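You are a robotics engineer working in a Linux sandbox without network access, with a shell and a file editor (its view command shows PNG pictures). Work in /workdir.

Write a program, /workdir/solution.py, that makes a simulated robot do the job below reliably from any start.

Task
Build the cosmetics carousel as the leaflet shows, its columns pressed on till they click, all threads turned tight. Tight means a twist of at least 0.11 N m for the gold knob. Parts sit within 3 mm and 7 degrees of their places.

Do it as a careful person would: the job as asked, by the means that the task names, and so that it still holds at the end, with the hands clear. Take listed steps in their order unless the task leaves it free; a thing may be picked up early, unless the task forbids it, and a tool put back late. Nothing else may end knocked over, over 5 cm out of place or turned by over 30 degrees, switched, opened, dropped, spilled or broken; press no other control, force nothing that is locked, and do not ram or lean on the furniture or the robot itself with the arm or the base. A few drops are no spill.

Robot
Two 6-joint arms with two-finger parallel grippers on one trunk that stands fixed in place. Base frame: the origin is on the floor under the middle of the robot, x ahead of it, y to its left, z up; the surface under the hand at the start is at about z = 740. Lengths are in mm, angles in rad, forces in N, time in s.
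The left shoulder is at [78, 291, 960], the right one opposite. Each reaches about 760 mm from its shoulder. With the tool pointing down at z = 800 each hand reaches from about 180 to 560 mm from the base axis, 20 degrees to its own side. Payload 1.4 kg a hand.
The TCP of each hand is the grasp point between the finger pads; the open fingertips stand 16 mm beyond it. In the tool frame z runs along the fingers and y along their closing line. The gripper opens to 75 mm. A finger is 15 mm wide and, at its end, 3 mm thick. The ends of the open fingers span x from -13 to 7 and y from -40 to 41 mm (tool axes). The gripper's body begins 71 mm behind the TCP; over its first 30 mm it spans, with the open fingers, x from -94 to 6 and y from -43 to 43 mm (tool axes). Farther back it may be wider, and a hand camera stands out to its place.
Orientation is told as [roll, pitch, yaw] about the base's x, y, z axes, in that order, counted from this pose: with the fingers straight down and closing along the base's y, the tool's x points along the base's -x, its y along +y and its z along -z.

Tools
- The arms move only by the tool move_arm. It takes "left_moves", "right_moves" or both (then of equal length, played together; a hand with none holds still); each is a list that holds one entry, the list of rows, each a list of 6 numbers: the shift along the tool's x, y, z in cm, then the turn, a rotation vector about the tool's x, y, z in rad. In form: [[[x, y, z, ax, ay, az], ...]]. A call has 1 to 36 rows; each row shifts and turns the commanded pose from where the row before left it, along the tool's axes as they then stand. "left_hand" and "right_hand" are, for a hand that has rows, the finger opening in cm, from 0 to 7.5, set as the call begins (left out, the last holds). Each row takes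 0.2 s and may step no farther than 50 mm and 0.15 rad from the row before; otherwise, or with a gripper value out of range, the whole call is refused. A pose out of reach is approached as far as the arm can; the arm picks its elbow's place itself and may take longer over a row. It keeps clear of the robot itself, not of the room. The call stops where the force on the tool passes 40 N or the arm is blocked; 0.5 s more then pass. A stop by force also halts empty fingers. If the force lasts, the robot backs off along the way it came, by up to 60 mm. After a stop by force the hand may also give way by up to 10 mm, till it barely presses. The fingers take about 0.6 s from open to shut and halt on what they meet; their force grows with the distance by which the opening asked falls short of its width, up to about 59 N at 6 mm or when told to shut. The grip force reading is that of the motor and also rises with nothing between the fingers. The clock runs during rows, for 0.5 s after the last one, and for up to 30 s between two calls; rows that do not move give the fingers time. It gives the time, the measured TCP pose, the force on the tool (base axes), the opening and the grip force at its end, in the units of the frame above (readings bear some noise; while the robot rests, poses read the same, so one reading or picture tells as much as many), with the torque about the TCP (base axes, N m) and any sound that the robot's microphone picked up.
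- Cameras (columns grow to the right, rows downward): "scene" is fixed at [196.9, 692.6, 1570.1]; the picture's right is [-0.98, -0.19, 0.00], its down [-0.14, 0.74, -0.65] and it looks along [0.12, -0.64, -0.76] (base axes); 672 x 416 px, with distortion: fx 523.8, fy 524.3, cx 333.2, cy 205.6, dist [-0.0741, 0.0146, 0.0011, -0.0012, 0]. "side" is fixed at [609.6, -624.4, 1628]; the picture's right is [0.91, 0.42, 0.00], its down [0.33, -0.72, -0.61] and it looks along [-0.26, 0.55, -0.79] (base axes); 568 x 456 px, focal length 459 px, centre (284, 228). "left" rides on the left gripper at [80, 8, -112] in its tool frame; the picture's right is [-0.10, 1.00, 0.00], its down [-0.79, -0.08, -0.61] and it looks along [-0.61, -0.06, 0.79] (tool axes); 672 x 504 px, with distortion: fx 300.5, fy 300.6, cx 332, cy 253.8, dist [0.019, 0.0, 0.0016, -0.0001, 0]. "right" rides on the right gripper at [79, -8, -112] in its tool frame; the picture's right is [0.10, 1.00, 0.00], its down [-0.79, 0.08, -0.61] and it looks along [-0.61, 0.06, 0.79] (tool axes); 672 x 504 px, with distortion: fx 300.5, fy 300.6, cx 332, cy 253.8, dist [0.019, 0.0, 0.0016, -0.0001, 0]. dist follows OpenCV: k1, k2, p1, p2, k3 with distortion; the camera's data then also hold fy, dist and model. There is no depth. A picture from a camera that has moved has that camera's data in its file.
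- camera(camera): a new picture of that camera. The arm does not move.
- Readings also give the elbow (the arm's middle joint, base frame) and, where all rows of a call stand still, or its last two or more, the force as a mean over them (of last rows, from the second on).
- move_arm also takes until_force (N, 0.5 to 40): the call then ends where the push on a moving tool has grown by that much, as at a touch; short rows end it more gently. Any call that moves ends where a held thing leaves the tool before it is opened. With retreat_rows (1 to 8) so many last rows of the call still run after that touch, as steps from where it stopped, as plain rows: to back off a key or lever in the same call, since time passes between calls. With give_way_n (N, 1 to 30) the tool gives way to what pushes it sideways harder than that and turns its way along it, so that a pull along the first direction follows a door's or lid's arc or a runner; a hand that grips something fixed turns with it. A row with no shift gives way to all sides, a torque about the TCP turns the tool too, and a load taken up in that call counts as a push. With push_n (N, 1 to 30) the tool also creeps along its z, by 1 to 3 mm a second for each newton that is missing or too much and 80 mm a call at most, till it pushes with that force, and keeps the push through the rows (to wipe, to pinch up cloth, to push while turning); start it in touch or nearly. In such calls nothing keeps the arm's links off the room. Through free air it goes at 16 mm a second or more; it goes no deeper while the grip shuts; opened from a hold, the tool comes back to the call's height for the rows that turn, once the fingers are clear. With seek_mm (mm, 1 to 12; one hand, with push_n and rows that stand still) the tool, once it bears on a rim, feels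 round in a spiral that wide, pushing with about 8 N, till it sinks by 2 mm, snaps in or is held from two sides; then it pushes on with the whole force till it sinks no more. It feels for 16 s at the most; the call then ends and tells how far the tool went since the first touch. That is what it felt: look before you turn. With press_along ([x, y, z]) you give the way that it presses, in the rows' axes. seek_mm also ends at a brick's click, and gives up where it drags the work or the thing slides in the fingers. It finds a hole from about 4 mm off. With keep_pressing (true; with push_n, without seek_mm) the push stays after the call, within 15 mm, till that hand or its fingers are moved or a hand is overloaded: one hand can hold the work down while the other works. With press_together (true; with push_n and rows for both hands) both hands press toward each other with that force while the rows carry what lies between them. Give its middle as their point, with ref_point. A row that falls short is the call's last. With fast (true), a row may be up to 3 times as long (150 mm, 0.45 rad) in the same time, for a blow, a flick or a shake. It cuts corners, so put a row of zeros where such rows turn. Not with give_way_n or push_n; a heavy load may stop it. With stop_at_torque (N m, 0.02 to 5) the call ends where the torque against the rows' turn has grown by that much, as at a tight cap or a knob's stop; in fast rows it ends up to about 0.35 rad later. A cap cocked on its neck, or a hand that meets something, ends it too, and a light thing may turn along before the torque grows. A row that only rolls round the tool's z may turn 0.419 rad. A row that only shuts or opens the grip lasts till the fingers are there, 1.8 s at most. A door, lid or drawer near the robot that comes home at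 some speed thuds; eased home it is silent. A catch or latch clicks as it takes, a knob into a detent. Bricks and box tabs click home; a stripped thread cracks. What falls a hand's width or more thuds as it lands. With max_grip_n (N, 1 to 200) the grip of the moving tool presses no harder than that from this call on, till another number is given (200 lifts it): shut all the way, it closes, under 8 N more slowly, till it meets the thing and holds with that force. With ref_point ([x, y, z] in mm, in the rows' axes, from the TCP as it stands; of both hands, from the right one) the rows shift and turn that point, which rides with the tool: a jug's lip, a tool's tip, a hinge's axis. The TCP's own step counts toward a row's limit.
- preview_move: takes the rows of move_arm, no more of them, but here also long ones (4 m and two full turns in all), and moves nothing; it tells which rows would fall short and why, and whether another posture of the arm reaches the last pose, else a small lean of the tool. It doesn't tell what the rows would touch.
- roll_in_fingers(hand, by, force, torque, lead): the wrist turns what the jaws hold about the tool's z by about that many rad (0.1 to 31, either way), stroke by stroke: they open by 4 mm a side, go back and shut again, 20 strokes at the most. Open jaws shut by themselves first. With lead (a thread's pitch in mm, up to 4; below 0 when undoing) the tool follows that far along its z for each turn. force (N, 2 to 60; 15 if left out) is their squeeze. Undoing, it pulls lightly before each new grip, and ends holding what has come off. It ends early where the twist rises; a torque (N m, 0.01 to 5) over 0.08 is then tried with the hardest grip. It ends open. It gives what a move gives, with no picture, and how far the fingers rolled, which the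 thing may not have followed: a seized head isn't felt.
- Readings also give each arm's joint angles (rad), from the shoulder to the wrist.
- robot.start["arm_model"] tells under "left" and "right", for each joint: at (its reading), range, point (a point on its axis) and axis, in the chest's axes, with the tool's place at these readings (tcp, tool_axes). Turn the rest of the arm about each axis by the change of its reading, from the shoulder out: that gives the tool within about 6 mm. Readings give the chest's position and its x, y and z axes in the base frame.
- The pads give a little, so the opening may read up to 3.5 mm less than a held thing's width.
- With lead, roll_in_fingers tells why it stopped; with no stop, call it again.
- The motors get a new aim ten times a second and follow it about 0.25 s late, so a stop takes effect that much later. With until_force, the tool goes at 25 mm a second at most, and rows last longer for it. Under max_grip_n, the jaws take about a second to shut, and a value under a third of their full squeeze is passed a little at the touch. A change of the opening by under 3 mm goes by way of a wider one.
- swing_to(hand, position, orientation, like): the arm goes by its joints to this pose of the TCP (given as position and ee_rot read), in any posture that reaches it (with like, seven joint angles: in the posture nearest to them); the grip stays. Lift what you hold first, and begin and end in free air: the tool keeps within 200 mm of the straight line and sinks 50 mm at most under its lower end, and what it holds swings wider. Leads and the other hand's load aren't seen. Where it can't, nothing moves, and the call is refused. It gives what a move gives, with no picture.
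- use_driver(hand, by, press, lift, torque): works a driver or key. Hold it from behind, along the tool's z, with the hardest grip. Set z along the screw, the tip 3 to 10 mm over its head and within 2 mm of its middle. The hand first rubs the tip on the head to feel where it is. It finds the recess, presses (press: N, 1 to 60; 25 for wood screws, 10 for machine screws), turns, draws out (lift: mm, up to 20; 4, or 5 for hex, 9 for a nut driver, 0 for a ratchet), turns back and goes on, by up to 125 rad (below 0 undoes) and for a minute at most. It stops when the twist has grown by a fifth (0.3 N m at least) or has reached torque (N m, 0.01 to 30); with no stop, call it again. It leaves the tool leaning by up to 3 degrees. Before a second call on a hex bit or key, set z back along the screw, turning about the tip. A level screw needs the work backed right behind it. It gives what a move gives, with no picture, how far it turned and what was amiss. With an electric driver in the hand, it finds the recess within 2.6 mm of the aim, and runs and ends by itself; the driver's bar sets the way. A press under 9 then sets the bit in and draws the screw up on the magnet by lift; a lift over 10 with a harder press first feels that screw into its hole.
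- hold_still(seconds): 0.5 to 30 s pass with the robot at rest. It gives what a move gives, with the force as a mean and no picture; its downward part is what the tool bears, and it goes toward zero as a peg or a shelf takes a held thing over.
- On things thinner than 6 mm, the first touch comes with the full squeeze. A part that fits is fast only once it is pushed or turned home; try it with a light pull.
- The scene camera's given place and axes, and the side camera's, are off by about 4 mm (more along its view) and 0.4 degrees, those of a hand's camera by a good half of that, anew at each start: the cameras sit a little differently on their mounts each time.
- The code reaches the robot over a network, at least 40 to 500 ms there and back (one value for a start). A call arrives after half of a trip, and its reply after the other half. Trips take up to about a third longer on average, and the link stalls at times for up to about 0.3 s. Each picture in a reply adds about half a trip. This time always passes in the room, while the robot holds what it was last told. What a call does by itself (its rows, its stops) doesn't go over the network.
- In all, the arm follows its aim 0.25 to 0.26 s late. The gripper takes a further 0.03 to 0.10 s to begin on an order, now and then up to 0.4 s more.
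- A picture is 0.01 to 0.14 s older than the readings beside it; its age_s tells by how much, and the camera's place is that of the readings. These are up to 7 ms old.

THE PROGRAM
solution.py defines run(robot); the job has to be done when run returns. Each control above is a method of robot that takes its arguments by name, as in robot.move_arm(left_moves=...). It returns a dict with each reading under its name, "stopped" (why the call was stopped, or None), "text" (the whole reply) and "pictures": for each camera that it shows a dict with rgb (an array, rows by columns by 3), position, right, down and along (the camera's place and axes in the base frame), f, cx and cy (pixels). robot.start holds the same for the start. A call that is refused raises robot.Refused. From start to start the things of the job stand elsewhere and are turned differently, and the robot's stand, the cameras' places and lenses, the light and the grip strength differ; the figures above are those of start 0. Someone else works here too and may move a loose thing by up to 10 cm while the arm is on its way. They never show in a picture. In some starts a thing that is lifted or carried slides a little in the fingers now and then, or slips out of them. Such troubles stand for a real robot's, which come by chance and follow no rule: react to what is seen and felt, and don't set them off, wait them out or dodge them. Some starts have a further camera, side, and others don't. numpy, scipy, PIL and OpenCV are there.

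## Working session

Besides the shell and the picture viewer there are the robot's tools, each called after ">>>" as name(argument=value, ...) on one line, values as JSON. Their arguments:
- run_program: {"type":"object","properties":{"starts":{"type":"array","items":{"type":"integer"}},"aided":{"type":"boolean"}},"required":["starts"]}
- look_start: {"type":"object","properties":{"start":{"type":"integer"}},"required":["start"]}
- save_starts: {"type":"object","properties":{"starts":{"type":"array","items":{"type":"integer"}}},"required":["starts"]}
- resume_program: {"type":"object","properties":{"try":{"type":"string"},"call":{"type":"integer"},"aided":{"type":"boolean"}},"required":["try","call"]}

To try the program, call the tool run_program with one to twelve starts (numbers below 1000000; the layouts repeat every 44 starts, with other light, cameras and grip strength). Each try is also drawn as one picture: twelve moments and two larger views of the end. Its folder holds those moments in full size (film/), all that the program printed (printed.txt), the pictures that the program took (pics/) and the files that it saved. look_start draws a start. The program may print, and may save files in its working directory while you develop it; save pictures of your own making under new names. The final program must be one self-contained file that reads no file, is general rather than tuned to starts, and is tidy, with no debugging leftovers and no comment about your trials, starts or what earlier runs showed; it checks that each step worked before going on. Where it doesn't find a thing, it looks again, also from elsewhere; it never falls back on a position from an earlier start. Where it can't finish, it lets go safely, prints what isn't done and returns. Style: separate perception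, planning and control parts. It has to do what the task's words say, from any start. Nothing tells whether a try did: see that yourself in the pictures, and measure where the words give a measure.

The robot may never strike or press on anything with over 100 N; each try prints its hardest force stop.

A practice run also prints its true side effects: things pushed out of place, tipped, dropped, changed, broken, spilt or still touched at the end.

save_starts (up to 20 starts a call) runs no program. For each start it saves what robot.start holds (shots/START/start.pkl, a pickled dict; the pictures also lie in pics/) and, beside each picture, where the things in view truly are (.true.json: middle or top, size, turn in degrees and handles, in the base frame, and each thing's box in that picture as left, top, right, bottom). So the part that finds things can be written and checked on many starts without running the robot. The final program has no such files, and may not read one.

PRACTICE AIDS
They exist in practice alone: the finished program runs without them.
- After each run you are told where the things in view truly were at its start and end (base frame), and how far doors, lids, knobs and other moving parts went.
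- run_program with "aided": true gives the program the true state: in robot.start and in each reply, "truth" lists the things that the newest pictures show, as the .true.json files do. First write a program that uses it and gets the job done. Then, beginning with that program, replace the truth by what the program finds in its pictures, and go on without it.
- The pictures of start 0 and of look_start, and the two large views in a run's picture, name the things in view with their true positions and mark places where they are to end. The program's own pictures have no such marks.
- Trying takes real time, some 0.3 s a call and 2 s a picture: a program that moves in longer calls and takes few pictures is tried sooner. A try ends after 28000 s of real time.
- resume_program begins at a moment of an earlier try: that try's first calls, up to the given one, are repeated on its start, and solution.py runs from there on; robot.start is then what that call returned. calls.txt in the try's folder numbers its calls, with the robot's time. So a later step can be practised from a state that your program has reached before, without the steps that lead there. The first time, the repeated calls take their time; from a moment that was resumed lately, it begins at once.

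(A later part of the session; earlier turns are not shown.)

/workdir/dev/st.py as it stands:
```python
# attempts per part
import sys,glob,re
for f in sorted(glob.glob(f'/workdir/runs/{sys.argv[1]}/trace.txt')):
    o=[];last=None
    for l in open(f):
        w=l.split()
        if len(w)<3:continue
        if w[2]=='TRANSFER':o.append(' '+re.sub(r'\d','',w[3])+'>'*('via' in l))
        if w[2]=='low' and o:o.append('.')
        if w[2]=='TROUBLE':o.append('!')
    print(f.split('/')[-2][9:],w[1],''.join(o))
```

>>> run_program(starts=[26422,26466,26430,26431,26433,26435,26436,26440,26442,26443,26401,26402])

```text
start 26422: the program ran to its end; ended at 241 s after 86 calls; force stops 0; side effects: none; picture: runs/022_start26422/film.png
truly, at the start (base frame, mm): carousel foot middle [575.0, -153.0, 766.0], turned -90.0 degrees; glide ring middle [540.0, -308.0, 752.0], turned -90.0 degrees; large round tray middle [644.0, 92.0, 764.0], turned -90.0 degrees; medium round tray middle [665.0, -408.0, 764.0], turned -90.0 degrees; small round tray middle [453.0, 190.0, 764.0], turned 146.0 degrees; brush plate middle [448.0, -466.0, 763.0], turned -41.0 degrees; tall divider middle [445.0, 12.0, 781.0], turned 0.0 degrees; tall divider middle [445.0, -22.0, 781.0], turned 0.0 degrees; tall divider middle [445.0, -56.0, 781.0], turned 0.0 degrees; tall divider middle [445.0, -90.0, 781.0], turned 0.0 degrees; low divider middle [445.0, -198.0, 769.0], turned 0.0 degrees; low divider middle [445.0, -232.0, 769.0], turned 0.0 degrees; low divider middle [445.0, -266.0, 769.0], turned 0.0 degrees; low divider middle [445.0, -300.0, 769.0], turned 0.0 degrees; long bamboo column middle [487.0, 75.0, 787.0], turned 111.0 degrees; short bamboo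 column middle [695.0, -299.0, 772.0], turned 74.0 degrees
truly, at the end (base frame, mm): carousel foot middle [575.0, -153.0, 766.0], turned -90.0 degrees; glide ring middle [575.0, -153.0, 768.0], turned -68.0 degrees; large round tray middle [644.0, 92.0, 764.0], turned -90.0 degrees; medium round tray middle [665.0, -408.0, 764.0], turned -90.0 degrees; small round tray middle [453.0, 190.0, 764.0], turned 146.0 degrees; brush plate middle [448.0, -466.0, 763.0], turned -41.0 degrees; tall divider middle [445.0, 12.0, 781.0], turned 0.0 degrees; tall divider middle [445.0, -22.0, 781.0], turned 0.0 degrees; tall divider middle [445.0, -56.0, 781.0], turned 0.0 degrees; tall divider middle [445.0, -90.0, 781.0], turned 0.0 degrees; low divider middle [445.0, -198.0, 769.0], turned 0.0 degrees; low divider middle [445.0, -232.0, 769.0], turned 0.0 degrees; low divider middle [445.0, -266.0, 769.0], turned 0.0 degrees; low divider middle [445.0, -300.0, 769.0], turned 0.0 degrees; long bamboo column middle [487.0, 75.0, 787.0], turned 111.0 degrees; short bamboo column middle [695.0, -299.0, 772.0], turned 74.0 degrees
Stopped: rig done. Not done: 1 x large tray, 4 x tall divider, 1 x long column, 1 x medium tray, 4 x low divider, 2 x short column, 1 x small tray, 1 x brush plate, 1 x gold knob, tightening the knob.
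real 559 cpu 67 sim 241

start 26466: the program ran to its end; ended at 224 s after 89 calls; force stops 0; side effects: none; picture: runs/022_start26466/film.png
truly, at the start (base frame, mm): carousel foot middle [575.0, -153.0, 766.0], turned -90.0 degrees; glide ring middle [540.0, -308.0, 752.0], turned -90.0 degrees; large round tray middle [644.0, 92.0, 764.0], turned -90.0 degrees; medium round tray middle [666.0, -408.0, 764.0], turned -90.0 degrees; small round tray middle [453.0, 190.0, 764.0], turned 146.0 degrees; brush plate middle [448.0, -466.0, 763.0], turned -41.0 degrees; tall divider middle [445.0, 12.0, 781.0], turned 0.0 degrees; tall divider middle [445.0, -22.0, 781.0], turned 0.0 degrees; tall divider middle [445.0, -56.0, 781.0], turned 0.0 degrees; tall divider middle [445.0, -90.0, 781.0], turned 0.0 degrees; low divider middle [445.0, -198.0, 769.0], turned 0.0 degrees; low divider middle [445.0, -232.0, 769.0], turned 0.0 degrees; low divider middle [445.0, -266.0, 769.0], turned 0.0 degrees; low divider middle [445.0, -300.0, 769.0], turned 0.0 degrees; long bamboo column middle [487.0, 76.0, 787.0], turned 111.0 degrees; short bamboo column middle [695.0, -299.0, 772.0], turned 74.0 degrees
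truly, at the end (base frame, mm): carousel foot middle [575.0, -153.0, 766.0], turned -90.0 degrees; glide ring middle [575.0, -153.0, 768.0], turned -82.0 degrees; large round tray middle [644.0, 92.0, 764.0], turned -90.0 degrees; medium round tray middle [666.0, -408.0, 764.0], turned -90.0 degrees; small round tray middle [453.0, 190.0, 764.0], turned 146.0 degrees; brush plate middle [448.0, -466.0, 763.0], turned -41.0 degrees; tall divider middle [445.0, 12.0, 781.0], turned 0.0 degrees; tall divider middle [445.0, -22.0, 781.0], turned 0.0 degrees; tall divider middle [445.0, -56.0, 781.0], turned 0.0 degrees; tall divider middle [445.0, -90.0, 781.0], turned 0.0 degrees; low divider middle [445.0, -198.0, 769.0], turned 0.0 degrees; low divider middle [445.0, -232.0, 769.0], turned 0.0 degrees; low divider middle [445.0, -266.0, 769.0], turned 0.0 degrees; low divider middle [445.0, -300.0, 769.0], turned 0.0 degrees; long bamboo column middle [487.0, 76.0, 787.0], turned 111.0 degrees; short bamboo column middle [695.0, -299.0, 772.0], turned 74.0 degrees
Stopped: rig done. Not done: 1 x large tray, 4 x tall divider, 1 x long column, 1 x medium tray, 4 x low divider, 2 x short column, 1 x small tray, 1 x brush plate, 1 x gold knob, tightening the knob.
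real 522 cpu 68 sim 224

start 26430: the program ran to its end; ended at 568 s after 189 calls; force stops 0; side effects: none; picture: runs/022_start26430/film.png
truly, at the start (base frame, mm): carousel foot middle [389.0, -137.0, 766.0], turned -91.0 degrees; glide ring middle [330.0, -285.0, 752.0], turned -90.0 degrees; large round tray middle [435.0, 115.0, 764.0], turned -90.0 degrees; medium round tray middle [498.0, -399.0, 764.0], turned -171.0 degrees; small round tray middle [232.0, 193.0, 764.0], turned 102.0 degrees; brush plate middle [261.0, -446.0, 763.0], turned 164.0 degrees; tall divider middle [235.0, 36.0, 781.0], turned 0.0 degrees; tall divider middle [235.0, 2.0, 781.0], turned 0.0 degrees; tall divider middle [235.0, -32.0, 781.0], turned 0.0 degrees; tall divider middle [235.0, -66.0, 781.0], turned 0.0 degrees; low divider middle [235.0, -174.0, 769.0], turned 0.0 degrees; low divider middle [235.0, -208.0, 769.0], turned 0.0 degrees; low divider middle [235.0, -242.0, 769.0], turned 0.0 degrees; low divider middle [235.0, -276.0, 769.0], turned 0.0 degrees; long bamboo column middle [510.0, -71.0, 787.0], turned -176.0 degrees; short bamboo column middle [563.0, -221.0, 764.0], turned -80.0 degrees
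truly, at the end (base frame, mm): carousel foot middle [389.0, -137.0, 766.0], turned -92.0 degrees; glide ring middle [389.0, -137.0, 768.0], turned -67.0 degrees; large round tray middle [389.0, -137.0, 788.0], turned -171.0 degrees; medium round tray middle [498.0, -399.0, 764.0], turned -171.0 degrees; small round tray middle [232.0, 193.0, 764.0], turned 101.0 degrees; brush plate middle [261.0, -446.0, 763.0], turned 164.0 degrees; tall divider middle [235.0, 36.0, 781.0], turned 0.0 degrees; tall divider middle [235.0, 2.0, 781.0], turned 0.0 degrees; tall divider middle [235.0, -32.0, 781.0], turned 0.0 degrees; tall divider middle [235.0, -66.0, 781.0], turned 0.0 degrees; low divider middle [344.0, -144.0, 793.0], turned 9.0 degrees; low divider middle [235.0, -208.0, 769.0], turned 0.0 degrees; low divider middle [235.0, -242.0, 769.0], turned 0.0 degrees; low divider middle [235.0, -276.0, 769.0], turned 0.0 degrees; long bamboo column middle [510.0, -71.0, 787.0], turned -176.0 degrees; short bamboo column middle [563.0, -221.0, 764.0], turned -80.0 degrees
Trying again: practice drop.
Trying again: no hand can bring the low divider to its place.
Trying again: the low divider is not where it was.
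Trying again: no hand can bring the low divider to its place.
Trying again: no hand can bring the low divider to its place.
Trying again: no hand can bring the low divider to its place.
Trying again: no hand can bring the low divider to its place.
Trying again: no hand can bring the low divider to its place.
Trying again: the low divider is not where it was.
Trying again: no hand can bring the low divider to its place.
Trying again: no hand can bring the low divider to its place.
Trying again: no hand can bring the low divider to its place.
Stopped: the low divider is not in its place. Not done: 1 x low divider, tightening the knob.
real 976 cpu 167 sim 568

start 26431: the program ran to its end; ended at 377 s after 173 calls; force stops 0; side effects: none; picture: runs/022_start26431/film.png
truly, at the start (base frame, mm): carousel foot middle [505.0, -88.0, 766.0], turned -90.0 degrees; glide ring middle [624.0, -60.0, 752.0], turned -10.0 degrees; large round tray middle [571.0, 179.0, 764.0], turned -168.0 degrees; medium round tray middle [635.0, -407.0, 764.0], turned -6.0 degrees; small round tray middle [358.0, 188.0, 764.0], turned 152.0 degrees; brush plate middle [449.0, -365.0, 763.0], turned 145.0 degrees; tall divider middle [374.0, 78.0, 781.0], turned 0.0 degrees; tall divider middle [374.0, 44.0, 781.0], turned 0.0 degrees; tall divider middle [374.0, 10.0, 781.0], turned 0.0 degrees; tall divider middle [375.0, -24.0, 781.0], turned 0.0 degrees; low divider middle [375.0, -132.0, 769.0], turned 0.0 degrees; low divider middle [375.0, -166.0, 769.0], turned 0.0 degrees; low divider middle [375.0, -200.0, 769.0], turned 0.0 degrees; low divider middle [375.0, -234.0, 769.0], turned 0.0 degrees; long bamboo column middle [567.0, 33.0, 787.0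], turned -54.0 degrees; short bamboo column middle [677.0, -128.0, 772.0], turned 174.0 degrees
truly, at the end (base frame, mm): carousel foot middle [505.0, -88.0, 766.0], turned -90.0 degrees; glide ring middle [504.0, -88.0, 768.0], turned -7.0 degrees; large round tray middle [505.0, -88.0, 788.0], turned 55.0 degrees; medium round tray middle [635.0, -407.0, 764.0], turned -6.0 degrees; small round tray middle [358.0, 188.0, 764.0], turned 152.0 degrees; brush plate middle [449.0, -365.0, 763.0], turned 145.0 degrees; tall divider middle [374.0, 78.0, 781.0], turned 0.0 degrees; tall divider middle [375.0, 44.0, 781.0], turned 0.0 degrees; tall divider middle [374.0, 8.0, 781.0], turned 0.0 degrees; tall divider middle [532.0, -48.0, 805.0], turned 55.0 degrees; low divider middle [375.0, -132.0, 769.0], turned 0.0 degrees; low divider middle [375.0, -166.0, 769.0], turned 0.0 degrees; low divider middle [375.0, -200.0, 769.0], turned 0.0 degrees; low divider middle [375.0, -234.0, 769.0], turned 0.0 degrees; long bamboo column middle [567.0, 33.0, 787.0], turned -54.0 degrees; short bamboo column middle [677.0, -128.0, 772.0], turned 174.0 degrees
Trying again: practice drop.
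Trying again: no hand can bring the tall divider to its place.
Stopped: rig done. Not done: 1 x long column, 1 x medium tray, 2 x short column, 1 x small tray, 1 x brush plate, 1 x gold knob, tightening the knob.
real 821 cpu 64 sim 377

start 26433: the program ran to its end; ended at 409 s after 171 calls; force stops 0; side effects: none; picture: runs/022_start26433/film.png
truly, at the start (base frame, mm): carousel foot middle [415.0, -80.0, 766.0], turned -90.0 degrees; glide ring middle [380.0, -235.0, 752.0], turned -90.0 degrees; large round tray middle [482.0, 212.0, 764.0], turned 17.0 degrees; medium round tray middle [446.0, -403.0, 764.0], turned -174.0 degrees; small round tray middle [288.0, 202.0, 764.0], turned -180.0 degrees; brush plate middle [259.0, -344.0, 763.0], turned -142.0 degrees; tall divider middle [285.0, 86.0, 781.0], turned 0.0 degrees; tall divider middle [285.0, 52.0, 781.0], turned 0.0 degrees; tall divider middle [285.0, 18.0, 781.0], turned 0.0 degrees; tall divider middle [285.0, -16.0, 781.0], turned 0.0 degrees; low divider middle [285.0, -124.0, 769.0], turned 0.0 degrees; low divider middle [285.0, -158.0, 769.0], turned 0.0 degrees; low divider middle [285.0, -192.0, 769.0], turned 0.0 degrees; low divider middle [285.0, -226.0, 769.0], turned 0.0 degrees; long bamboo column middle [590.0, -92.0, 787.0], turned 139.0 degrees; short bamboo column middle [573.0, -238.0, 772.0], turned 49.0 degrees
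truly, at the end (base frame, mm): carousel foot middle [415.0, -80.0, 766.0], turned -90.0 degrees; glide ring middle [415.0, -80.0, 768.0], turned -67.0 degrees; large round tray middle [415.0, -80.0, 788.0], turned -86.0 degrees; medium round tray middle [446.0, -403.0, 764.0], turned -174.0 degrees; small round tray middle [288.0, 202.0, 764.0], turned -180.0 degrees; brush plate middle [259.0, -344.0, 763.0], turned -142.0 degrees; tall divider middle [285.0, 86.0, 781.0], turned 0.0 degrees; tall divider middle [285.0, 52.0, 781.0], turned 0.0 degrees; tall divider middle [285.0, 18.0, 781.0], turned 0.0 degrees; tall divider middle [285.0, -16.0, 781.0], turned 0.0 degrees; low divider middle [412.0, -27.0, 793.0], turned -87.0 degrees; low divider middle [285.0, -158.0, 769.0], turned 0.0 degrees; low divider middle [285.0, -192.0, 769.0], turned 0.0 degrees; low divider middle [285.0, -226.0, 769.0], turned 0.0 degrees; long bamboo column middle [590.0, -92.0, 787.0], turned 138.0 degrees; short bamboo column middle [573.0, -238.0, 772.0], turned 49.0 degrees
Trying again: practice drop.
Trying again: no hand can bring the low divider to its place.
Trying again: the low divider is not where it was.
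Stopped: rig done. Not done: tightening the knob.
real 810 cpu 67 sim 409

start 26435: the program ran to its end; ended at 311 s after 168 calls; force stops 0; side effects: none; picture: runs/022_start26435/film.png
truly, at the start (base frame, mm): carousel foot middle [425.0, -190.0, 766.0], turned 85.0 degrees; glide ring middle [578.0, -253.0, 752.0], turned -116.0 degrees; large round tray middle [509.0, 110.0, 764.0], turned -88.0 degrees; medium round tray middle [504.0, -420.0, 764.0], turned -22.0 degrees; small round tray middle [264.0, 216.0, 764.0], turned -164.0 degrees; brush plate middle [303.0, -375.0, 763.0], turned 39.0 degrees; tall divider middle [285.0, 36.0, 781.0], turned 0.0 degrees; tall divider middle [285.0, 2.0, 781.0], turned 0.0 degrees; tall divider middle [285.0, -32.0, 781.0], turned 0.0 degrees; tall divider middle [285.0, -66.0, 781.0], turned 0.0 degrees; low divider middle [285.0, -174.0, 769.0], turned 0.0 degrees; low divider middle [285.0, -208.0, 769.0], turned 0.0 degrees; low divider middle [285.0, -242.0, 769.0], turned 0.0 degrees; low divider middle [285.0, -276.0, 769.0], turned 0.0 degrees; long bamboo column middle [610.0, -149.0, 779.0], turned -22.0 degrees; short bamboo column middle [458.0, -66.0, 772.0], turned 52.0 degrees
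truly, at the end (base frame, mm): carousel foot middle [425.0, -190.0, 766.0], turned 85.0 degrees; glide ring middle [425.0, -190.0, 768.0], turned -107.0 degrees; large round tray middle [425.0, -190.0, 788.0], turned -80.0 degrees; medium round tray middle [504.0, -420.0, 764.0], turned -22.0 degrees; small round tray middle [264.0, 216.0, 764.0], turned -164.0 degrees; brush plate middle [303.0, -375.0, 763.0], turned 39.0 degrees; tall divider middle [285.0, 36.0, 781.0], turned 0.0 degrees; tall divider middle [285.0, 2.0, 781.0], turned 0.0 degrees; tall divider middle [285.0, -32.0, 781.0], turned 0.0 degrees; tall divider middle [475.0, -181.0, 805.0], turned 10.0 degrees; low divider middle [285.0, -174.0, 769.0], turned 0.0 degrees; low divider middle [285.0, -208.0, 769.0], turned 0.0 degrees; low divider middle [285.0, -242.0, 769.0], turned 0.0 degrees; low divider middle [285.0, -276.0, 769.0], turned 0.0 degrees; long bamboo column middle [610.0, -149.0, 779.0], turned -22.0 degrees; short bamboo column middle [458.0, -66.0, 772.0], turned 52.0 degrees
Trying again: practice drop.
Trying again: the tall divider is not where it was.
Stopped: rig done. Not done: tightening the knob.
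real 726 cpu 50 sim 311

start 26436: the program ran to its end; ended at 305 s after 144 calls; force stops 0; side effects: none; picture: runs/022_start26436/film.png
truly, at the start (base frame, mm): carousel foot middle [465.0, -180.0, 766.0], turned -90.0 degrees; glide ring middle [450.0, -308.0, 752.0], turned 135.0 degrees; large round tray middle [539.0, 106.0, 764.0], turned -105.0 degrees; medium round tray middle [587.0, -493.0, 764.0], turned -65.0 degrees; small round tray middle [331.0, 172.0, 764.0], turned -160.0 degrees; brush plate middle [409.0, -462.0, 763.0], turned -16.0 degrees; tall divider middle [335.0, -14.0, 781.0], turned 0.0 degrees; tall divider middle [335.0, -48.0, 781.0], turned 0.0 degrees; tall divider middle [335.0, -82.0, 781.0], turned 0.0 degrees; tall divider middle [335.0, -116.0, 781.0], turned 0.0 degrees; low divider middle [335.0, -224.0, 769.0], turned 0.0 degrees; low divider middle [335.0, -258.0, 769.0], turned 0.0 degrees; low divider middle [335.0, -292.0, 769.0], turned 0.0 degrees; low divider middle [335.0, -326.0, 769.0], turned 0.0 degrees; long bamboo column middle [428.0, -57.0, 787.0], turned -112.0 degrees; short bamboo column middle [666.0, -159.0, 764.0], turned 77.0 degrees
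truly, at the end (base frame, mm): carousel foot middle [465.0, -180.0, 766.0], turned -90.0 degrees; large round tray middle [465.0, -180.0, 788.0], turned -106.0 degrees; medium round tray middle [587.0, -493.0, 764.0], turned -65.0 degrees; small round tray middle [331.0, 172.0, 764.0], turned -160.0 degrees; brush plate middle [409.0, -462.0, 763.0], turned -16.0 degrees; tall divider middle [335.0, -14.0, 781.0], turned 0.0 degrees; tall divider middle [335.0, -48.0, 781.0], turned 0.0 degrees; tall divider middle [335.0, -82.0, 781.0], turned 0.0 degrees; tall divider middle [451.0, -228.0, 805.0], turned 74.0 degrees; low divider middle [335.0, -224.0, 769.0], turned 0.0 degrees; low divider middle [335.0, -258.0, 769.0], turned 0.0 degrees; low divider middle [335.0, -292.0, 769.0], turned 0.0 degrees; low divider middle [335.0, -326.0, 769.0], turned 0.0 degrees; long bamboo column middle [428.0, -57.0, 787.0], turned -112.0 degrees; short bamboo column middle [666.0, -159.0, 764.0], turned 77.0 degrees; short bamboo column middle [668.0, -314.0, 751.0], turned 96.0 degrees
Trying again: practice drop.
Stopped: rig done. Not done: tightening the knob.
real 749 cpu 46 sim 305

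start 26440: the program ran to its end; ended at 365 s after 173 calls; force stops 0; side effects: none; picture: runs/022_start26440/film.png
truly, at the start (base frame, mm): carousel foot middle [428.0, -50.0, 766.0], turned -89.0 degrees; glide ring middle [558.0, -65.0, 752.0], turned -107.0 degrees; large round tray middle [496.0, 289.0, 764.0], turned 61.0 degrees; medium round tray middle [546.0, -335.0, 764.0], turned 100.0 degrees; small round tray middle [299.0, 288.0, 764.0], turned -167.0 degrees; brush plate middle [379.0, -303.0, 763.0], turned 4.0 degrees; tall divider middle [295.0, 115.0, 781.0], turned 1.0 degrees; tall divider middle [296.0, 81.0, 781.0], turned 1.0 degrees; tall divider middle [296.0, 47.0, 781.0], turned 1.0 degrees; tall divider middle [297.0, 13.0, 781.0], turned 1.0 degrees; low divider middle [298.0, -95.0, 769.0], turned 1.0 degrees; low divider middle [299.0, -129.0, 769.0], turned 1.0 degrees; low divider middle [299.0, -163.0, 769.0], turned 1.0 degrees; low divider middle [299.0, -197.0, 769.0], turned 1.0 degrees; long bamboo column middle [310.0, 181.0, 787.0], turned -122.0 degrees; short bamboo column middle [381.0, 66.0, 772.0], turned -115.0 degrees
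truly, at the end (base frame, mm): carousel foot middle [428.0, -49.0, 766.0], turned -89.0 degrees; glide ring middle [427.0, -50.0, 768.0], turned -97.0 degrees; large round tray middle [427.0, -50.0, 788.0], turned 61.0 degrees; medium round tray middle [546.0, -335.0, 764.0], turned 100.0 degrees; small round tray middle [299.0, 288.0, 764.0], turned -167.0 degrees; brush plate middle [379.0, -303.0, 763.0], turned 4.0 degrees; tall divider middle [295.0, 115.0, 781.0], turned 1.0 degrees; tall divider middle [296.0, 81.0, 781.0], turned 1.0 degrees; tall divider middle [296.0, 47.0, 781.0], turned 1.0 degrees; tall divider middle [403.0, -93.0, 805.0], turned -120.0 degrees; low divider middle [298.0, -95.0, 769.0], turned 1.0 degrees; low divider middle [299.0, -129.0, 769.0], turned 1.0 degrees; low divider middle [299.0, -163.0, 769.0], turned 1.0 degrees; low divider middle [300.0, -197.0, 769.0], turned 1.0 degrees; long bamboo column middle [310.0, 181.0, 787.0], turned -122.0 degrees; short bamboo column middle [381.0, 66.0, 772.0], turned -115.0 degrees
Trying again: practice drop.
Trying again: the fingers did not close on the tall divider.
Trying again: the tall divider is not where it was.
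Trying again: the fingers did not close on the tall divider.
Trying again: the tall divider is not where it was.
Stopped: rig done. Not done: tightening the knob.
real 799 cpu 54 sim 365

start 26442: the program ran to its end; ended at 556 s after 203 calls; force stops 0; side effects: none; picture: runs/022_start26442/film.png
truly, at the start (base frame, mm): carousel foot middle [445.0, -171.0, 766.0], turned 176.0 degrees; glide ring middle [382.0, -297.0, 752.0], turned -89.0 degrees; large round tray middle [483.0, 193.0, 764.0], turned 2.0 degrees; medium round tray middle [514.0, -473.0, 764.0], turned -4.0 degrees; small round tray middle [280.0, 196.0, 764.0], turned -26.0 degrees; brush plate middle [338.0, -428.0, 763.0], turned -155.0 degrees; tall divider middle [282.0, 23.0, 781.0], turned 1.0 degrees; tall divider middle [283.0, -11.0, 781.0], turned 1.0 degrees; tall divider middle [283.0, -45.0, 781.0], turned 1.0 degrees; tall divider middle [284.0, -79.0, 781.0], turned 1.0 degrees; low divider middle [285.0, -187.0, 769.0], turned 1.0 degrees; low divider middle [286.0, -221.0, 769.0], turned 1.0 degrees; low divider middle [287.0, -255.0, 769.0], turned 1.0 degrees; low divider middle [287.0, -289.0, 769.0], turned 1.0 degrees; long bamboo column middle [559.0, -346.0, 787.0], turned 50.0 degrees; short bamboo column middle [489.0, -288.0, 772.0], turned 76.0 degrees
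truly, at the end (base frame, mm): carousel foot middle [445.0, -170.0, 766.0], turned 176.0 degrees; glide ring middle [446.0, -170.0, 768.0], turned -93.0 degrees; large round tray middle [445.0, -170.0, 788.0], turned -9.0 degrees; medium round tray middle [514.0, -473.0, 764.0], turned -4.0 degrees; small round tray middle [280.0, 196.0, 764.0], turned -26.0 degrees; brush plate middle [338.0, -428.0, 763.0], turned -155.0 degrees; tall divider middle [282.0, 23.0, 781.0], turned 1.0 degrees; tall divider middle [283.0, -11.0, 781.0], turned 1.0 degrees; tall divider middle [283.0, -45.0, 781.0], turned 1.0 degrees; tall divider middle [284.0, -79.0, 781.0], turned 1.0 degrees; low divider middle [396.0, -162.0, 793.0], turned -9.0 degrees; low divider middle [286.0, -221.0, 769.0], turned 1.0 degrees; low divider middle [287.0, -255.0, 769.0], turned 1.0 degrees; low divider middle [287.0, -289.0, 769.0], turned 1.0 degrees; long bamboo column middle [559.0, -346.0, 787.0], turned 50.0 degrees; short bamboo column middle [489.0, -288.0, 772.0], turned 76.0 degrees
Trying again: the right arm stopped: stopped in row 9 (right hand): the held thing left the tool; the commanded pose is now the measured one.
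Trying again: practice drop.
Trying again: the low divider is not where it was.
Trying again: no hand can bring the low divider to its place.
Trying again: the low divider is not where it was.
Trying again: no hand can bring the low divider to its place.
Trying again: the low divider is not where it was.
Trying again: no hand can bring the low divider to its place.
Trying again: no hand can bring the low divider to its place.
Trying again: no hand can bring the low divider to its place.
Trying again: no hand can bring the low divider to its place.
Trying again: no hand can bring the low divider to its place.
Trying again: no hand can bring the low divider to its place.
Stopped: the low divider is not in its place. Not done: 1 x low divider, tightening the knob.
real 997 cpu 162 sim 556

start 26443: the program ran to its end; ended at 487 s after 186 calls; force stops 0; side effects: none; picture: runs/022_start26443/film.png
truly, at the start (base frame, mm): carousel foot middle [414.0, -178.0, 766.0], turned -90.0 degrees; glide ring middle [392.0, -377.0, 752.0], turned 174.0 degrees; large round tray middle [502.0, 127.0, 764.0], turned -81.0 degrees; medium round tray middle [531.0, -434.0, 764.0], turned -157.0 degrees; small round tray middle [312.0, 126.0, 764.0], turned 22.0 degrees; brush plate middle [272.0, -497.0, 763.0], turned -168.0 degrees; tall divider middle [285.0, -12.0, 781.0], turned 0.0 degrees; tall divider middle [285.0, -46.0, 781.0], turned 0.0 degrees; tall divider middle [285.0, -80.0, 781.0], turned 0.0 degrees; tall divider middle [284.0, -114.0, 781.0], turned 0.0 degrees; low divider middle [284.0, -222.0, 769.0], turned 0.0 degrees; low divider middle [284.0, -256.0, 769.0], turned 0.0 degrees; low divider middle [284.0, -290.0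, 769.0], turned 0.0 degrees; low divider middle [283.0, -324.0, 769.0], turned 0.0 degrees; long bamboo column middle [580.0, -151.0, 787.0], turned -153.0 degrees; short bamboo column middle [364.0, -72.0, 772.0], turned -124.0 degrees
truly, at the end (base frame, mm): carousel foot middle [414.0, -179.0, 766.0], turned -90.0 degrees; glide ring middle [414.0, -178.0, 768.0], turned -158.0 degrees; large round tray middle [414.0, -178.0, 788.0], turned 180.0 degrees; medium round tray middle [531.0, -434.0, 764.0], turned -157.0 degrees; small round tray middle [312.0, 126.0, 764.0], turned 22.0 degrees; brush plate middle [272.0, -497.0, 763.0], turned -168.0 degrees; tall divider middle [285.0, -12.0, 781.0], turned 0.0 degrees; tall divider middle [285.0, -46.0, 781.0], turned 0.0 degrees; tall divider middle [285.0, -80.0, 781.0], turned 0.0 degrees; tall divider middle [285.0, -114.0, 781.0], turned 0.0 degrees; low divider middle [359.0, -202.0, 778.0], turned 0.0 degrees; low divider middle [284.0, -255.0, 769.0], turned 0.0 degrees; low divider middle [284.0, -289.0, 769.0], turned 0.0 degrees; low divider middle [284.0, -323.0, 769.0], turned 0.0 degrees; long bamboo column middle [580.0, -151.0, 787.0], turned -153.0 degrees; short bamboo column middle [364.0, -72.0, 772.0], turned -124.0 degrees
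Trying again: practice drop.
Trying again: the low divider has slipped.
Trying again: the fingers did not close on the low divider.
Trying again: the fingers did not close on the low divider.
Trying again: no hand can bring the low divider to its place.
Trying again: no hand can bring the low divider to its place.
Trying again: no hand can bring the low divider to its place.
Trying again: no hand can bring the low divider to its place.
Trying again: no hand can bring the low divider to its place.
Trying again: no hand can bring the low divider to its place.
Trying again: no hand can bring the low divider to its place.
Trying again: no hand can bring the low divider to its place.
Stopped: the low divider is not in its place. Not done: 1 x low divider, tightening the knob.
real 1013 cpu 150 sim 487

start 26401: the program ran to its end; ended at 360 s after 165 calls; force stops 0; side effects: none; picture: runs/022_start26401/film.png
truly, at the start (base frame, mm): carousel foot middle [415.0, 4.0, 766.0], turned -89.0 degrees; glide ring middle [383.0, -152.0, 752.0], turned -89.0 degrees; large round tray middle [526.0, 291.0, 764.0], turned -90.0 degrees; medium round tray middle [492.0, -296.0, 764.0], turned -102.0 degrees; small round tray middle [305.0, 325.0, 764.0], turned 59.0 degrees; brush plate middle [279.0, -283.0, 763.0], turned -33.0 degrees; tall divider middle [282.0, 168.0, 781.0], turned 1.0 degrees; tall divider middle [283.0, 134.0, 781.0], turned 1.0 degrees; tall divider middle [283.0, 100.0, 781.0], turned 1.0 degrees; tall divider middle [284.0, 66.0, 781.0], turned 1.0 degrees; low divider middle [286.0, -42.0, 769.0], turned 1.0 degrees; low divider middle [287.0, -76.0, 769.0], turned 1.0 degrees; low divider middle [287.0, -110.0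, 769.0], turned 1.0 degrees; low divider middle [288.0, -144.0, 769.0], turned 1.0 degrees; long bamboo column middle [569.0, -50.0, 787.0], turned 174.0 degrees; short bamboo column middle [502.0, -103.0, 772.0], turned -67.0 degrees
truly, at the end (base frame, mm): carousel foot middle [415.0, 4.0, 766.0], turned -89.0 degrees; glide ring middle [415.0, 3.0, 768.0], turned -61.0 degrees; large round tray middle [415.0, 4.0, 788.0], turned -89.0 degrees; medium round tray middle [492.0, -296.0, 764.0], turned -102.0 degrees; small round tray middle [305.0, 325.0, 764.0], turned 59.0 degrees; brush plate middle [279.0, -283.0, 763.0], turned -33.0 degrees; tall divider middle [282.0, 168.0, 781.0], turned 1.0 degrees; tall divider middle [283.0, 134.0, 781.0], turned 1.0 degrees; tall divider middle [283.0, 100.0, 781.0], turned 1.0 degrees; tall divider middle [284.0, 66.0, 781.0], turned 1.0 degrees; low divider middle [362.0, 3.0, 793.0], turned 2.0 degrees; low divider middle [287.0, -77.0, 769.0], turned 1.0 degrees; low divider middle [287.0, -111.0, 769.0], turned 1.0 degrees; low divider middle [288.0, -145.0, 769.0], turned 1.0 degrees; long bamboo column middle [569.0, -50.0, 787.0], turned 174.0 degrees; short bamboo column middle [502.0, -103.0, 772.0], turned -67.0 degrees
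Trying again: practice drop.
Trying again: the low divider does not sit in its place.
Stopped: rig done. Not done: tightening the knob.
real 795 cpu 58 sim 360

start 26402: the program ran to its end; ended at 346 s after 171 calls; force stops 0; side effects: none; picture: runs/022_start26402/film.png
truly, at the start (base frame, mm): carousel foot middle [481.0, -104.0, 766.0], turned -89.0 degrees; glide ring middle [480.0, -250.0, 752.0], turned -136.0 degrees; large round tray middle [548.0, 142.0, 764.0], turned -89.0 degrees; medium round tray middle [552.0, -402.0, 764.0], turned 85.0 degrees; small round tray middle [372.0, 224.0, 764.0], turned 114.0 degrees; brush plate middle [347.0, -387.0, 763.0], turned 130.0 degrees; tall divider middle [349.0, 60.0, 781.0], turned 1.0 degrees; tall divider middle [350.0, 26.0, 781.0], turned 1.0 degrees; tall divider middle [350.0, -8.0, 781.0], turned 1.0 degrees; tall divider middle [351.0, -42.0, 781.0], turned 1.0 degrees; low divider middle [352.0, -150.0, 769.0], turned 1.0 degrees; low divider middle [353.0, -184.0, 769.0], turned 1.0 degrees; low divider middle [353.0, -218.0, 769.0], turned 1.0 degrees; low divider middle [354.0, -252.0, 769.0], turned 1.0 degrees; long bamboo column middle [475.0, 1.0, 787.0], turned -63.0 degrees; short bamboo column middle [583.0, -60.0, 772.0], turned 48.0 degrees
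truly, at the end (base frame, mm): carousel foot middle [481.0, -104.0, 766.0], turned -89.0 degrees; glide ring middle [481.0, -104.0, 768.0], turned -127.0 degrees; large round tray middle [481.0, -104.0, 788.0], turned -172.0 degrees; medium round tray middle [552.0, -402.0, 764.0], turned 85.0 degrees; small round tray middle [372.0, 224.0, 764.0], turned 114.0 degrees; brush plate middle [347.0, -387.0, 763.0], turned 130.0 degrees; tall divider middle [349.0, 60.0, 781.0], turned 1.0 degrees; tall divider middle [350.0, 26.0, 781.0], turned 1.0 degrees; tall divider middle [350.0, -8.0, 781.0], turned 1.0 degrees; tall divider middle [529.0, -97.0, 805.0], turned 8.0 degrees; low divider middle [352.0, -150.0, 769.0], turned 1.0 degrees; low divider middle [353.0, -184.0, 769.0], turned 1.0 degrees; low divider middle [353.0, -218.0, 769.0], turned 1.0 degrees; low divider middle [354.0, -252.0, 769.0], turned 1.0 degrees; long bamboo column middle [471.0, -276.0, 787.0], turned -90.0 degrees; short bamboo column middle [442.0, -341.0, 772.0], turned 0.0 degrees
Trying again: practice drop.
Stopped: rig done. Not done: 1 x long column, 1 x medium tray, 2 x short column, 1 x small tray, 1 x brush plate, 1 x gold knob, tightening the knob.
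real 751 cpu 56 sim 346
```

```bash
cd /workdir; python dev/st.py '022_*'; for r in 26430 26442 26443; do echo == $r; awk '/DROP|left the tool/{f=1} f' runs/022_start$r/trace.txt | grep -v "turns\|  look" | head -50; done; cat dev/sh.py
```

```text
26401 347s  gr. lt. ld! ld.! ld.
26402 334s  gr. lc> sc> lt. td! td.
26422 233s  gr. sc> gk>
26430 552s  gr. lt. ld!! ld>!!!!!! ld>!!!!!
26431 365s  gr. lt. td! lt! td> td.
26433 394s  gr. lt. ld!! ld>! ld.
26435 300s  gr. lt. td! td! td..
26436 291s  gr. lt. td!.
26440 351s  gr. lt. td! td! td! td! td! td.
26442 541s  gr! gr. lt. ld! ld!! ld>!! ld>!!!!!!!!
26443 473s  gr. lt. ld! ld>! ld>! ld>!!!!!!!!!!
26466 217s  gr. sc> gk>
== 26430
94 232s DROP ld10 16 20 [ 344. -143.  800.]
95 234s   grip (14,) 13.9
96 235s   grip (0,) 0.0
97 236s TROUBLE practice drop
103 248s SEARCH ld10 (array([ 671., -389.,  747.]), array([-0.45, -0.04,  0.89]))
103 248s TROUBLE no hand can bring the low divider to its place
109 272s SEARCH ld10 None
112 280s SEARCH ld10 None
115 288s SEARCH ld10 None
118 298s SEARCH ld10 (array([ 339., -582.,  745.]), array([0.19, 0.98, 0.01]))
118 298s TRANSFER ld10 [ 339. -582.  745.] r 33.7 tilt 49  incl 1 via [-1.  0.  0.]
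121 313s TROUBLE the low divider is not where it was
127 326s SEARCH ld10 (array([ 662., -506.,  741.]), array([0.08, 0.99, 0.12]))
127 326s TROUBLE no hand can bring the low divider to its place
133 350s SEARCH ld10 (array([ 666., -300.,  739.]), array([-0.04,  0.36,  0.93]))
133 350s TROUBLE no hand can bring the low divider to its place
139 374s SEARCH ld10 (array([ 690., -301.,  747.]), array([-0.23,  0.77,  0.6 ]))
139 374s TROUBLE no hand can bring the low divider to its place
145 401s SEARCH ld10 (array([ 683., -298.,  746.]), array([-0.36,  0.7 ,  0.61]))
145 401s TROUBLE no hand can bring the low divider to its place
151 427s SEARCH ld10 (array([ 637., -436.,  742.]), array([0.04, 0.38, 0.92]))
151 427s TROUBLE no hand can bring the low divider to its place
157 452s SEARCH ld10 None
160 459s SEARCH ld10 None
163 467s SEARCH ld10 None
166 477s SEARCH ld10 (array([ 333., -572.,  749.]), array([-0.06,  1.  ,  0.07]))
166 477s TRANSFER ld10 [ 333. -572.  749.] r 33.7 tilt 49  incl 4 via [-1.  0.  0.]
169 492s TROUBLE the low divider is not where it was
175 506s SEARCH ld10 (array([ 647., -502.,  758.]), array([0.22, 0.96, 0.17]))
175 506s TROUBLE no hand can bring the low divider to its place
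181 527s SEARCH ld10 (array([ 652., -354.,  747.]), array([0.29, 0.29, 0.91]))
181 527s TROUBLE no hand can bring the low divider to its place
187 552s SEARCH ld10 (array([719., -31., 755.]), array([ 0.38,  0.9 , -0.22]))
187 552s TROUBLE no hand can bring the low divider to its place
187 552s TROUBLE the low divider is not in its place
== 26442
37 113s   REPLY {} stopped in row 9 (right hand): the held thing left the tool; the commanded pose is now the measured one
38 114s TROUBLE the right arm stopped: stopped in row 9 (right hand): the held thing left the tool; the commanded pose is now the measured one
44 125s TRANSFER gr15 [ 383. -293.  748.] r 58 tilt 8  incl 0 
51 139s   grip (0, 200) 56.6
58 153s   low 1.6 -2.6
59 156s   short 0.2 [0.2 0.3 1.1]
59 156s   short 0.2 [0.2 0.3 1.1]
60 157s   press 4 [-0.1 -0.4  1.8]
62 160s   grip (74.6,) 74.4
64 162s OK [ 0.2   0.3   0.15  0.05 -0.04 -0.12]
64 162s CHECKPOINT gr15
66 168s TRANSFER lt1 [479. 197. 748.] l 14 tilt 45  incl 0 
74 183s   grip (0, 200) 13.3
87 208s   low 2.0 1.5
88 211s   short 0.2 [ 0.8 -2.3  1.5]
88 211s   short 0.2 [ 0.8 -2.3  1.5]
89 212s   press 8 [ 1.2 -1.8  7. ]
91 215s   grip (31.3,) 31.0
93 218s OK [-0.34  0.37  0.29 -0.07  0.11 -0.86]
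93 218s CHECKPOINT lt1
95 227s TRANSFER ld10 [ 283. -184.  752.] r 4 tilt 1  incl 1 
101 238s   grip (0, 200) 3.0
105 245s DROP ld10 13 20 [ 394. -159.  813.]
106 247s   grip (14,) 14.3
107 248s   grip (0,) 0.0
108 249s TROUBLE practice drop
114 261s SEARCH ld10 (array([ 379., -553.,  740.]), array([0.2 , 0.82, 0.54]))
114 261s TRANSFER ld10 [ 379. -553.  740.] r 4 tilt 55  incl -47 
117 268s TROUBLE the low divider is not where it was
123 281s SEARCH ld10 (array([ 691., -461.,  737.]), array([0.  , 0.76, 0.65]))
123 281s TROUBLE no hand can bring the low divider to its place
129 308s SEARCH ld10 (array([ 689., -459.,  735.]), array([0.02, 0.74, 0.68]))
132 316s SEARCH ld10 (array([ 690., -459.,  735.]), array([0.02, 0.74, 0.68]))
135 323s SEARCH ld10 (array([ 690., -458.,  735.]), array([0.02, 0.74, 0.68]))
138 332s SEARCH ld10 (array([ 380., -583.,  747.]), array([-0.15,  0.97, -0.19]))
138 332s TRANSFER ld10 [ 380. -583.  747.] r 53.0 tilt 9  incl -9 via [-0.  1.  0.]
141 347s TROUBLE the low divider is not where it was
147 358s SEARCH ld10 (array([ 698., -529.,  750.]), array([-0.  ,  0.11,  0.99]))
147 358s TROUBLE no hand can bring the low divider to its place
153 381s SEARCH ld10 (array([ 394., -654.,  755.]), array([0.08, 0.29, 0.95]))
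153 381s TRANSFER ld10 [ 394. -654.  755.] r 53.0 tilt 14  incl 5 via [0. 0. 1.]
156 391s TROUBLE the low divider is not where it was
162 403s SEARCH ld10 (array([ 733., -306.,  744.]), array([0.16, 0.39, 0.91]))
162 403s TROUBLE no hand can bring the low divider to its place
168 428s SEARCH ld10 (array([ 696., -360.,  746.]), array([-0.05,  0.23,  0.97]))
168 428s TROUBLE no hand can bring the low divider to its place
174 452s SEARCH ld10 (array([ 696., -361.,  746.]), array([-0.02,  0.24,  0.97]))
177 459s SEARCH ld10 (array([ 673., -442.,  740.]), array([0.06, 0.6 , 0.8 ]))
177 459s TROUBLE no hand can bring the low divider to its place
183 483s SEARCH ld10 None
== 26443
87 195s DROP ld13 11 19 [ 377. -182.  815.]
88 196s   grip (14,) 14.2
89 197s   grip (0,) 0.0
90 198s TROUBLE practice drop
96 208s SEARCH ld13 (array([ 361., -193.,  790.]), array([ 0.02,  0.93, -0.36]))
96 208s TRANSFER ld13 [ 361. -193.  790.] r 53.0 tilt 24  incl -2 via [-0.  1.  0.]
101 223s   press 4 [0.1 0.4 2. ]
103 230s   grip (0, 200) 54.0
105 232s SLIDE False
105 232s TROUBLE the low divider has slipped
111 246s SEARCH ld13 (array([ 362., -183.,  776.]), array([0.  , 1.  , 0.03]))
111 246s TRANSFER ld13 [ 362. -183.  776.] r 53.0 tilt 17  incl 0 via [-0.  1.  0.]
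116 262s   press 4 [-0.7  0.   3.5]
118 269s   grip (0, 200) 55.6
119 270s   grip (73.6,) 73.4
121 272s TROUBLE the fingers did not close on the low divider
123 285s TRANSFER ld13 [ 359. -181.  776.] l 33.7 tilt 30  incl 7 via [-1.  0.  0.]
134 307s   press 4 [ 1.3 -2.   2.6]
136 309s   grip (0, 200) 2.3
137 310s   grip (np.float64(50.7),) 50.0
139 313s TROUBLE the fingers did not close on the low divider
139 313s TROUBLE no hand can bring the low divider to its place
148 347s TROUBLE no hand can bring the low divider to its place
154 366s TROUBLE no hand can bring the low divider to its place
160 388s TROUBLE no hand can bring the low divider to its place
166 409s TROUBLE no hand can bring the low divider to its place
172 431s TROUBLE no hand can bring the low divider to its place
178 451s TROUBLE no hand can bring the low divider to its place
184 473s TROUBLE no hand can bring the low divider to its place
184 473s TROUBLE the low divider is not in its place
# sh.py RUN n[,crop cx,cy,half] ... : logged looks with the belief drawn over them
exec(open('/workdir/dev/off.py').read())
def restore(L,e):
    job=Job.__new__(Job);oi=Hands.__init__
    def init(s,r):s.arms={k:Arm(r,k,[]) for k in SIDES};s.scene=Scene(s.arms,r.start['pictures']);s.planner=Planner(s.scene);s.views={}
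    Hands.__init__=init;job.__init__(types.SimpleNamespace(start=L[0]['out'],Refused=OSError));Hands.__init__=oi
    sc=job.scene;st=e['state']
    for t,(p,h,b,seat,seen,m) in zip(sc.things,st['things']):t.pose,t.holder,t.base,t.seat,t.seen,t.misses=p,h,None if b is None else sc.things[b],seat,seen,m
    for k,(m,er) in st['err'].items():sc.linkages[k]=Linkage(k,m,er);vars(sc.arms[k]).update(st['arms'][k]);sc.postures[k]=sc.arms[k].q
    sc.covariance=e['cov'].astype(float);b,T=st['mat'];sc.mat=(Shape().box(*b[1][:2],0,MAT_TOP).done(),T)
    return job
if __name__=='__main__' and sys.argv[0].endswith('sh.py'):
  ims=[];raw=False;cols=3;W=448
  for a in sys.argv[1:]:
    if '_' in a:run=a;L=load(run);continue
    if a=='raw':raw=not raw;continue
    if a=='big':cols=2;W=672;continue
    v=list(map(int,a.split(',')));e=[e for e in L if 'state' in e and e['n']>=v[0]][0];sc=restore(L,e).scene
    view=sc.view(e['side'],pic(run,e,e['side']));k=max(1,round(W/2/v[3])) if len(v)>1 else 1
    im=draw(view,[] if raw else sc.bodies(),k,False)
    if len(v)>1:x,y,h=v[1:];im=im[max(0,int(k*(y-h*.56))):int(k*(y+h*.56)),max(0,k*(x-h)):k*(x+h)]
    else:im=im[:376]
    im=cv2.resize(im,(W,int(W*.56)),interpolation=cv2.INTER_AREA);cv2.putText(im,f"{run[9:]}:{e['n']}",(3,12),0,.45,(255,0,255));ims.append(im)
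  sheet(ims,min(cols,len(ims)))
```

```bash
cd /workdir; python dev/sh.py 022_start26430 100 103 106 022_start26442 111 114 117 022_start26443 96 99 105 111 121 139
```

```text
(no output)
```

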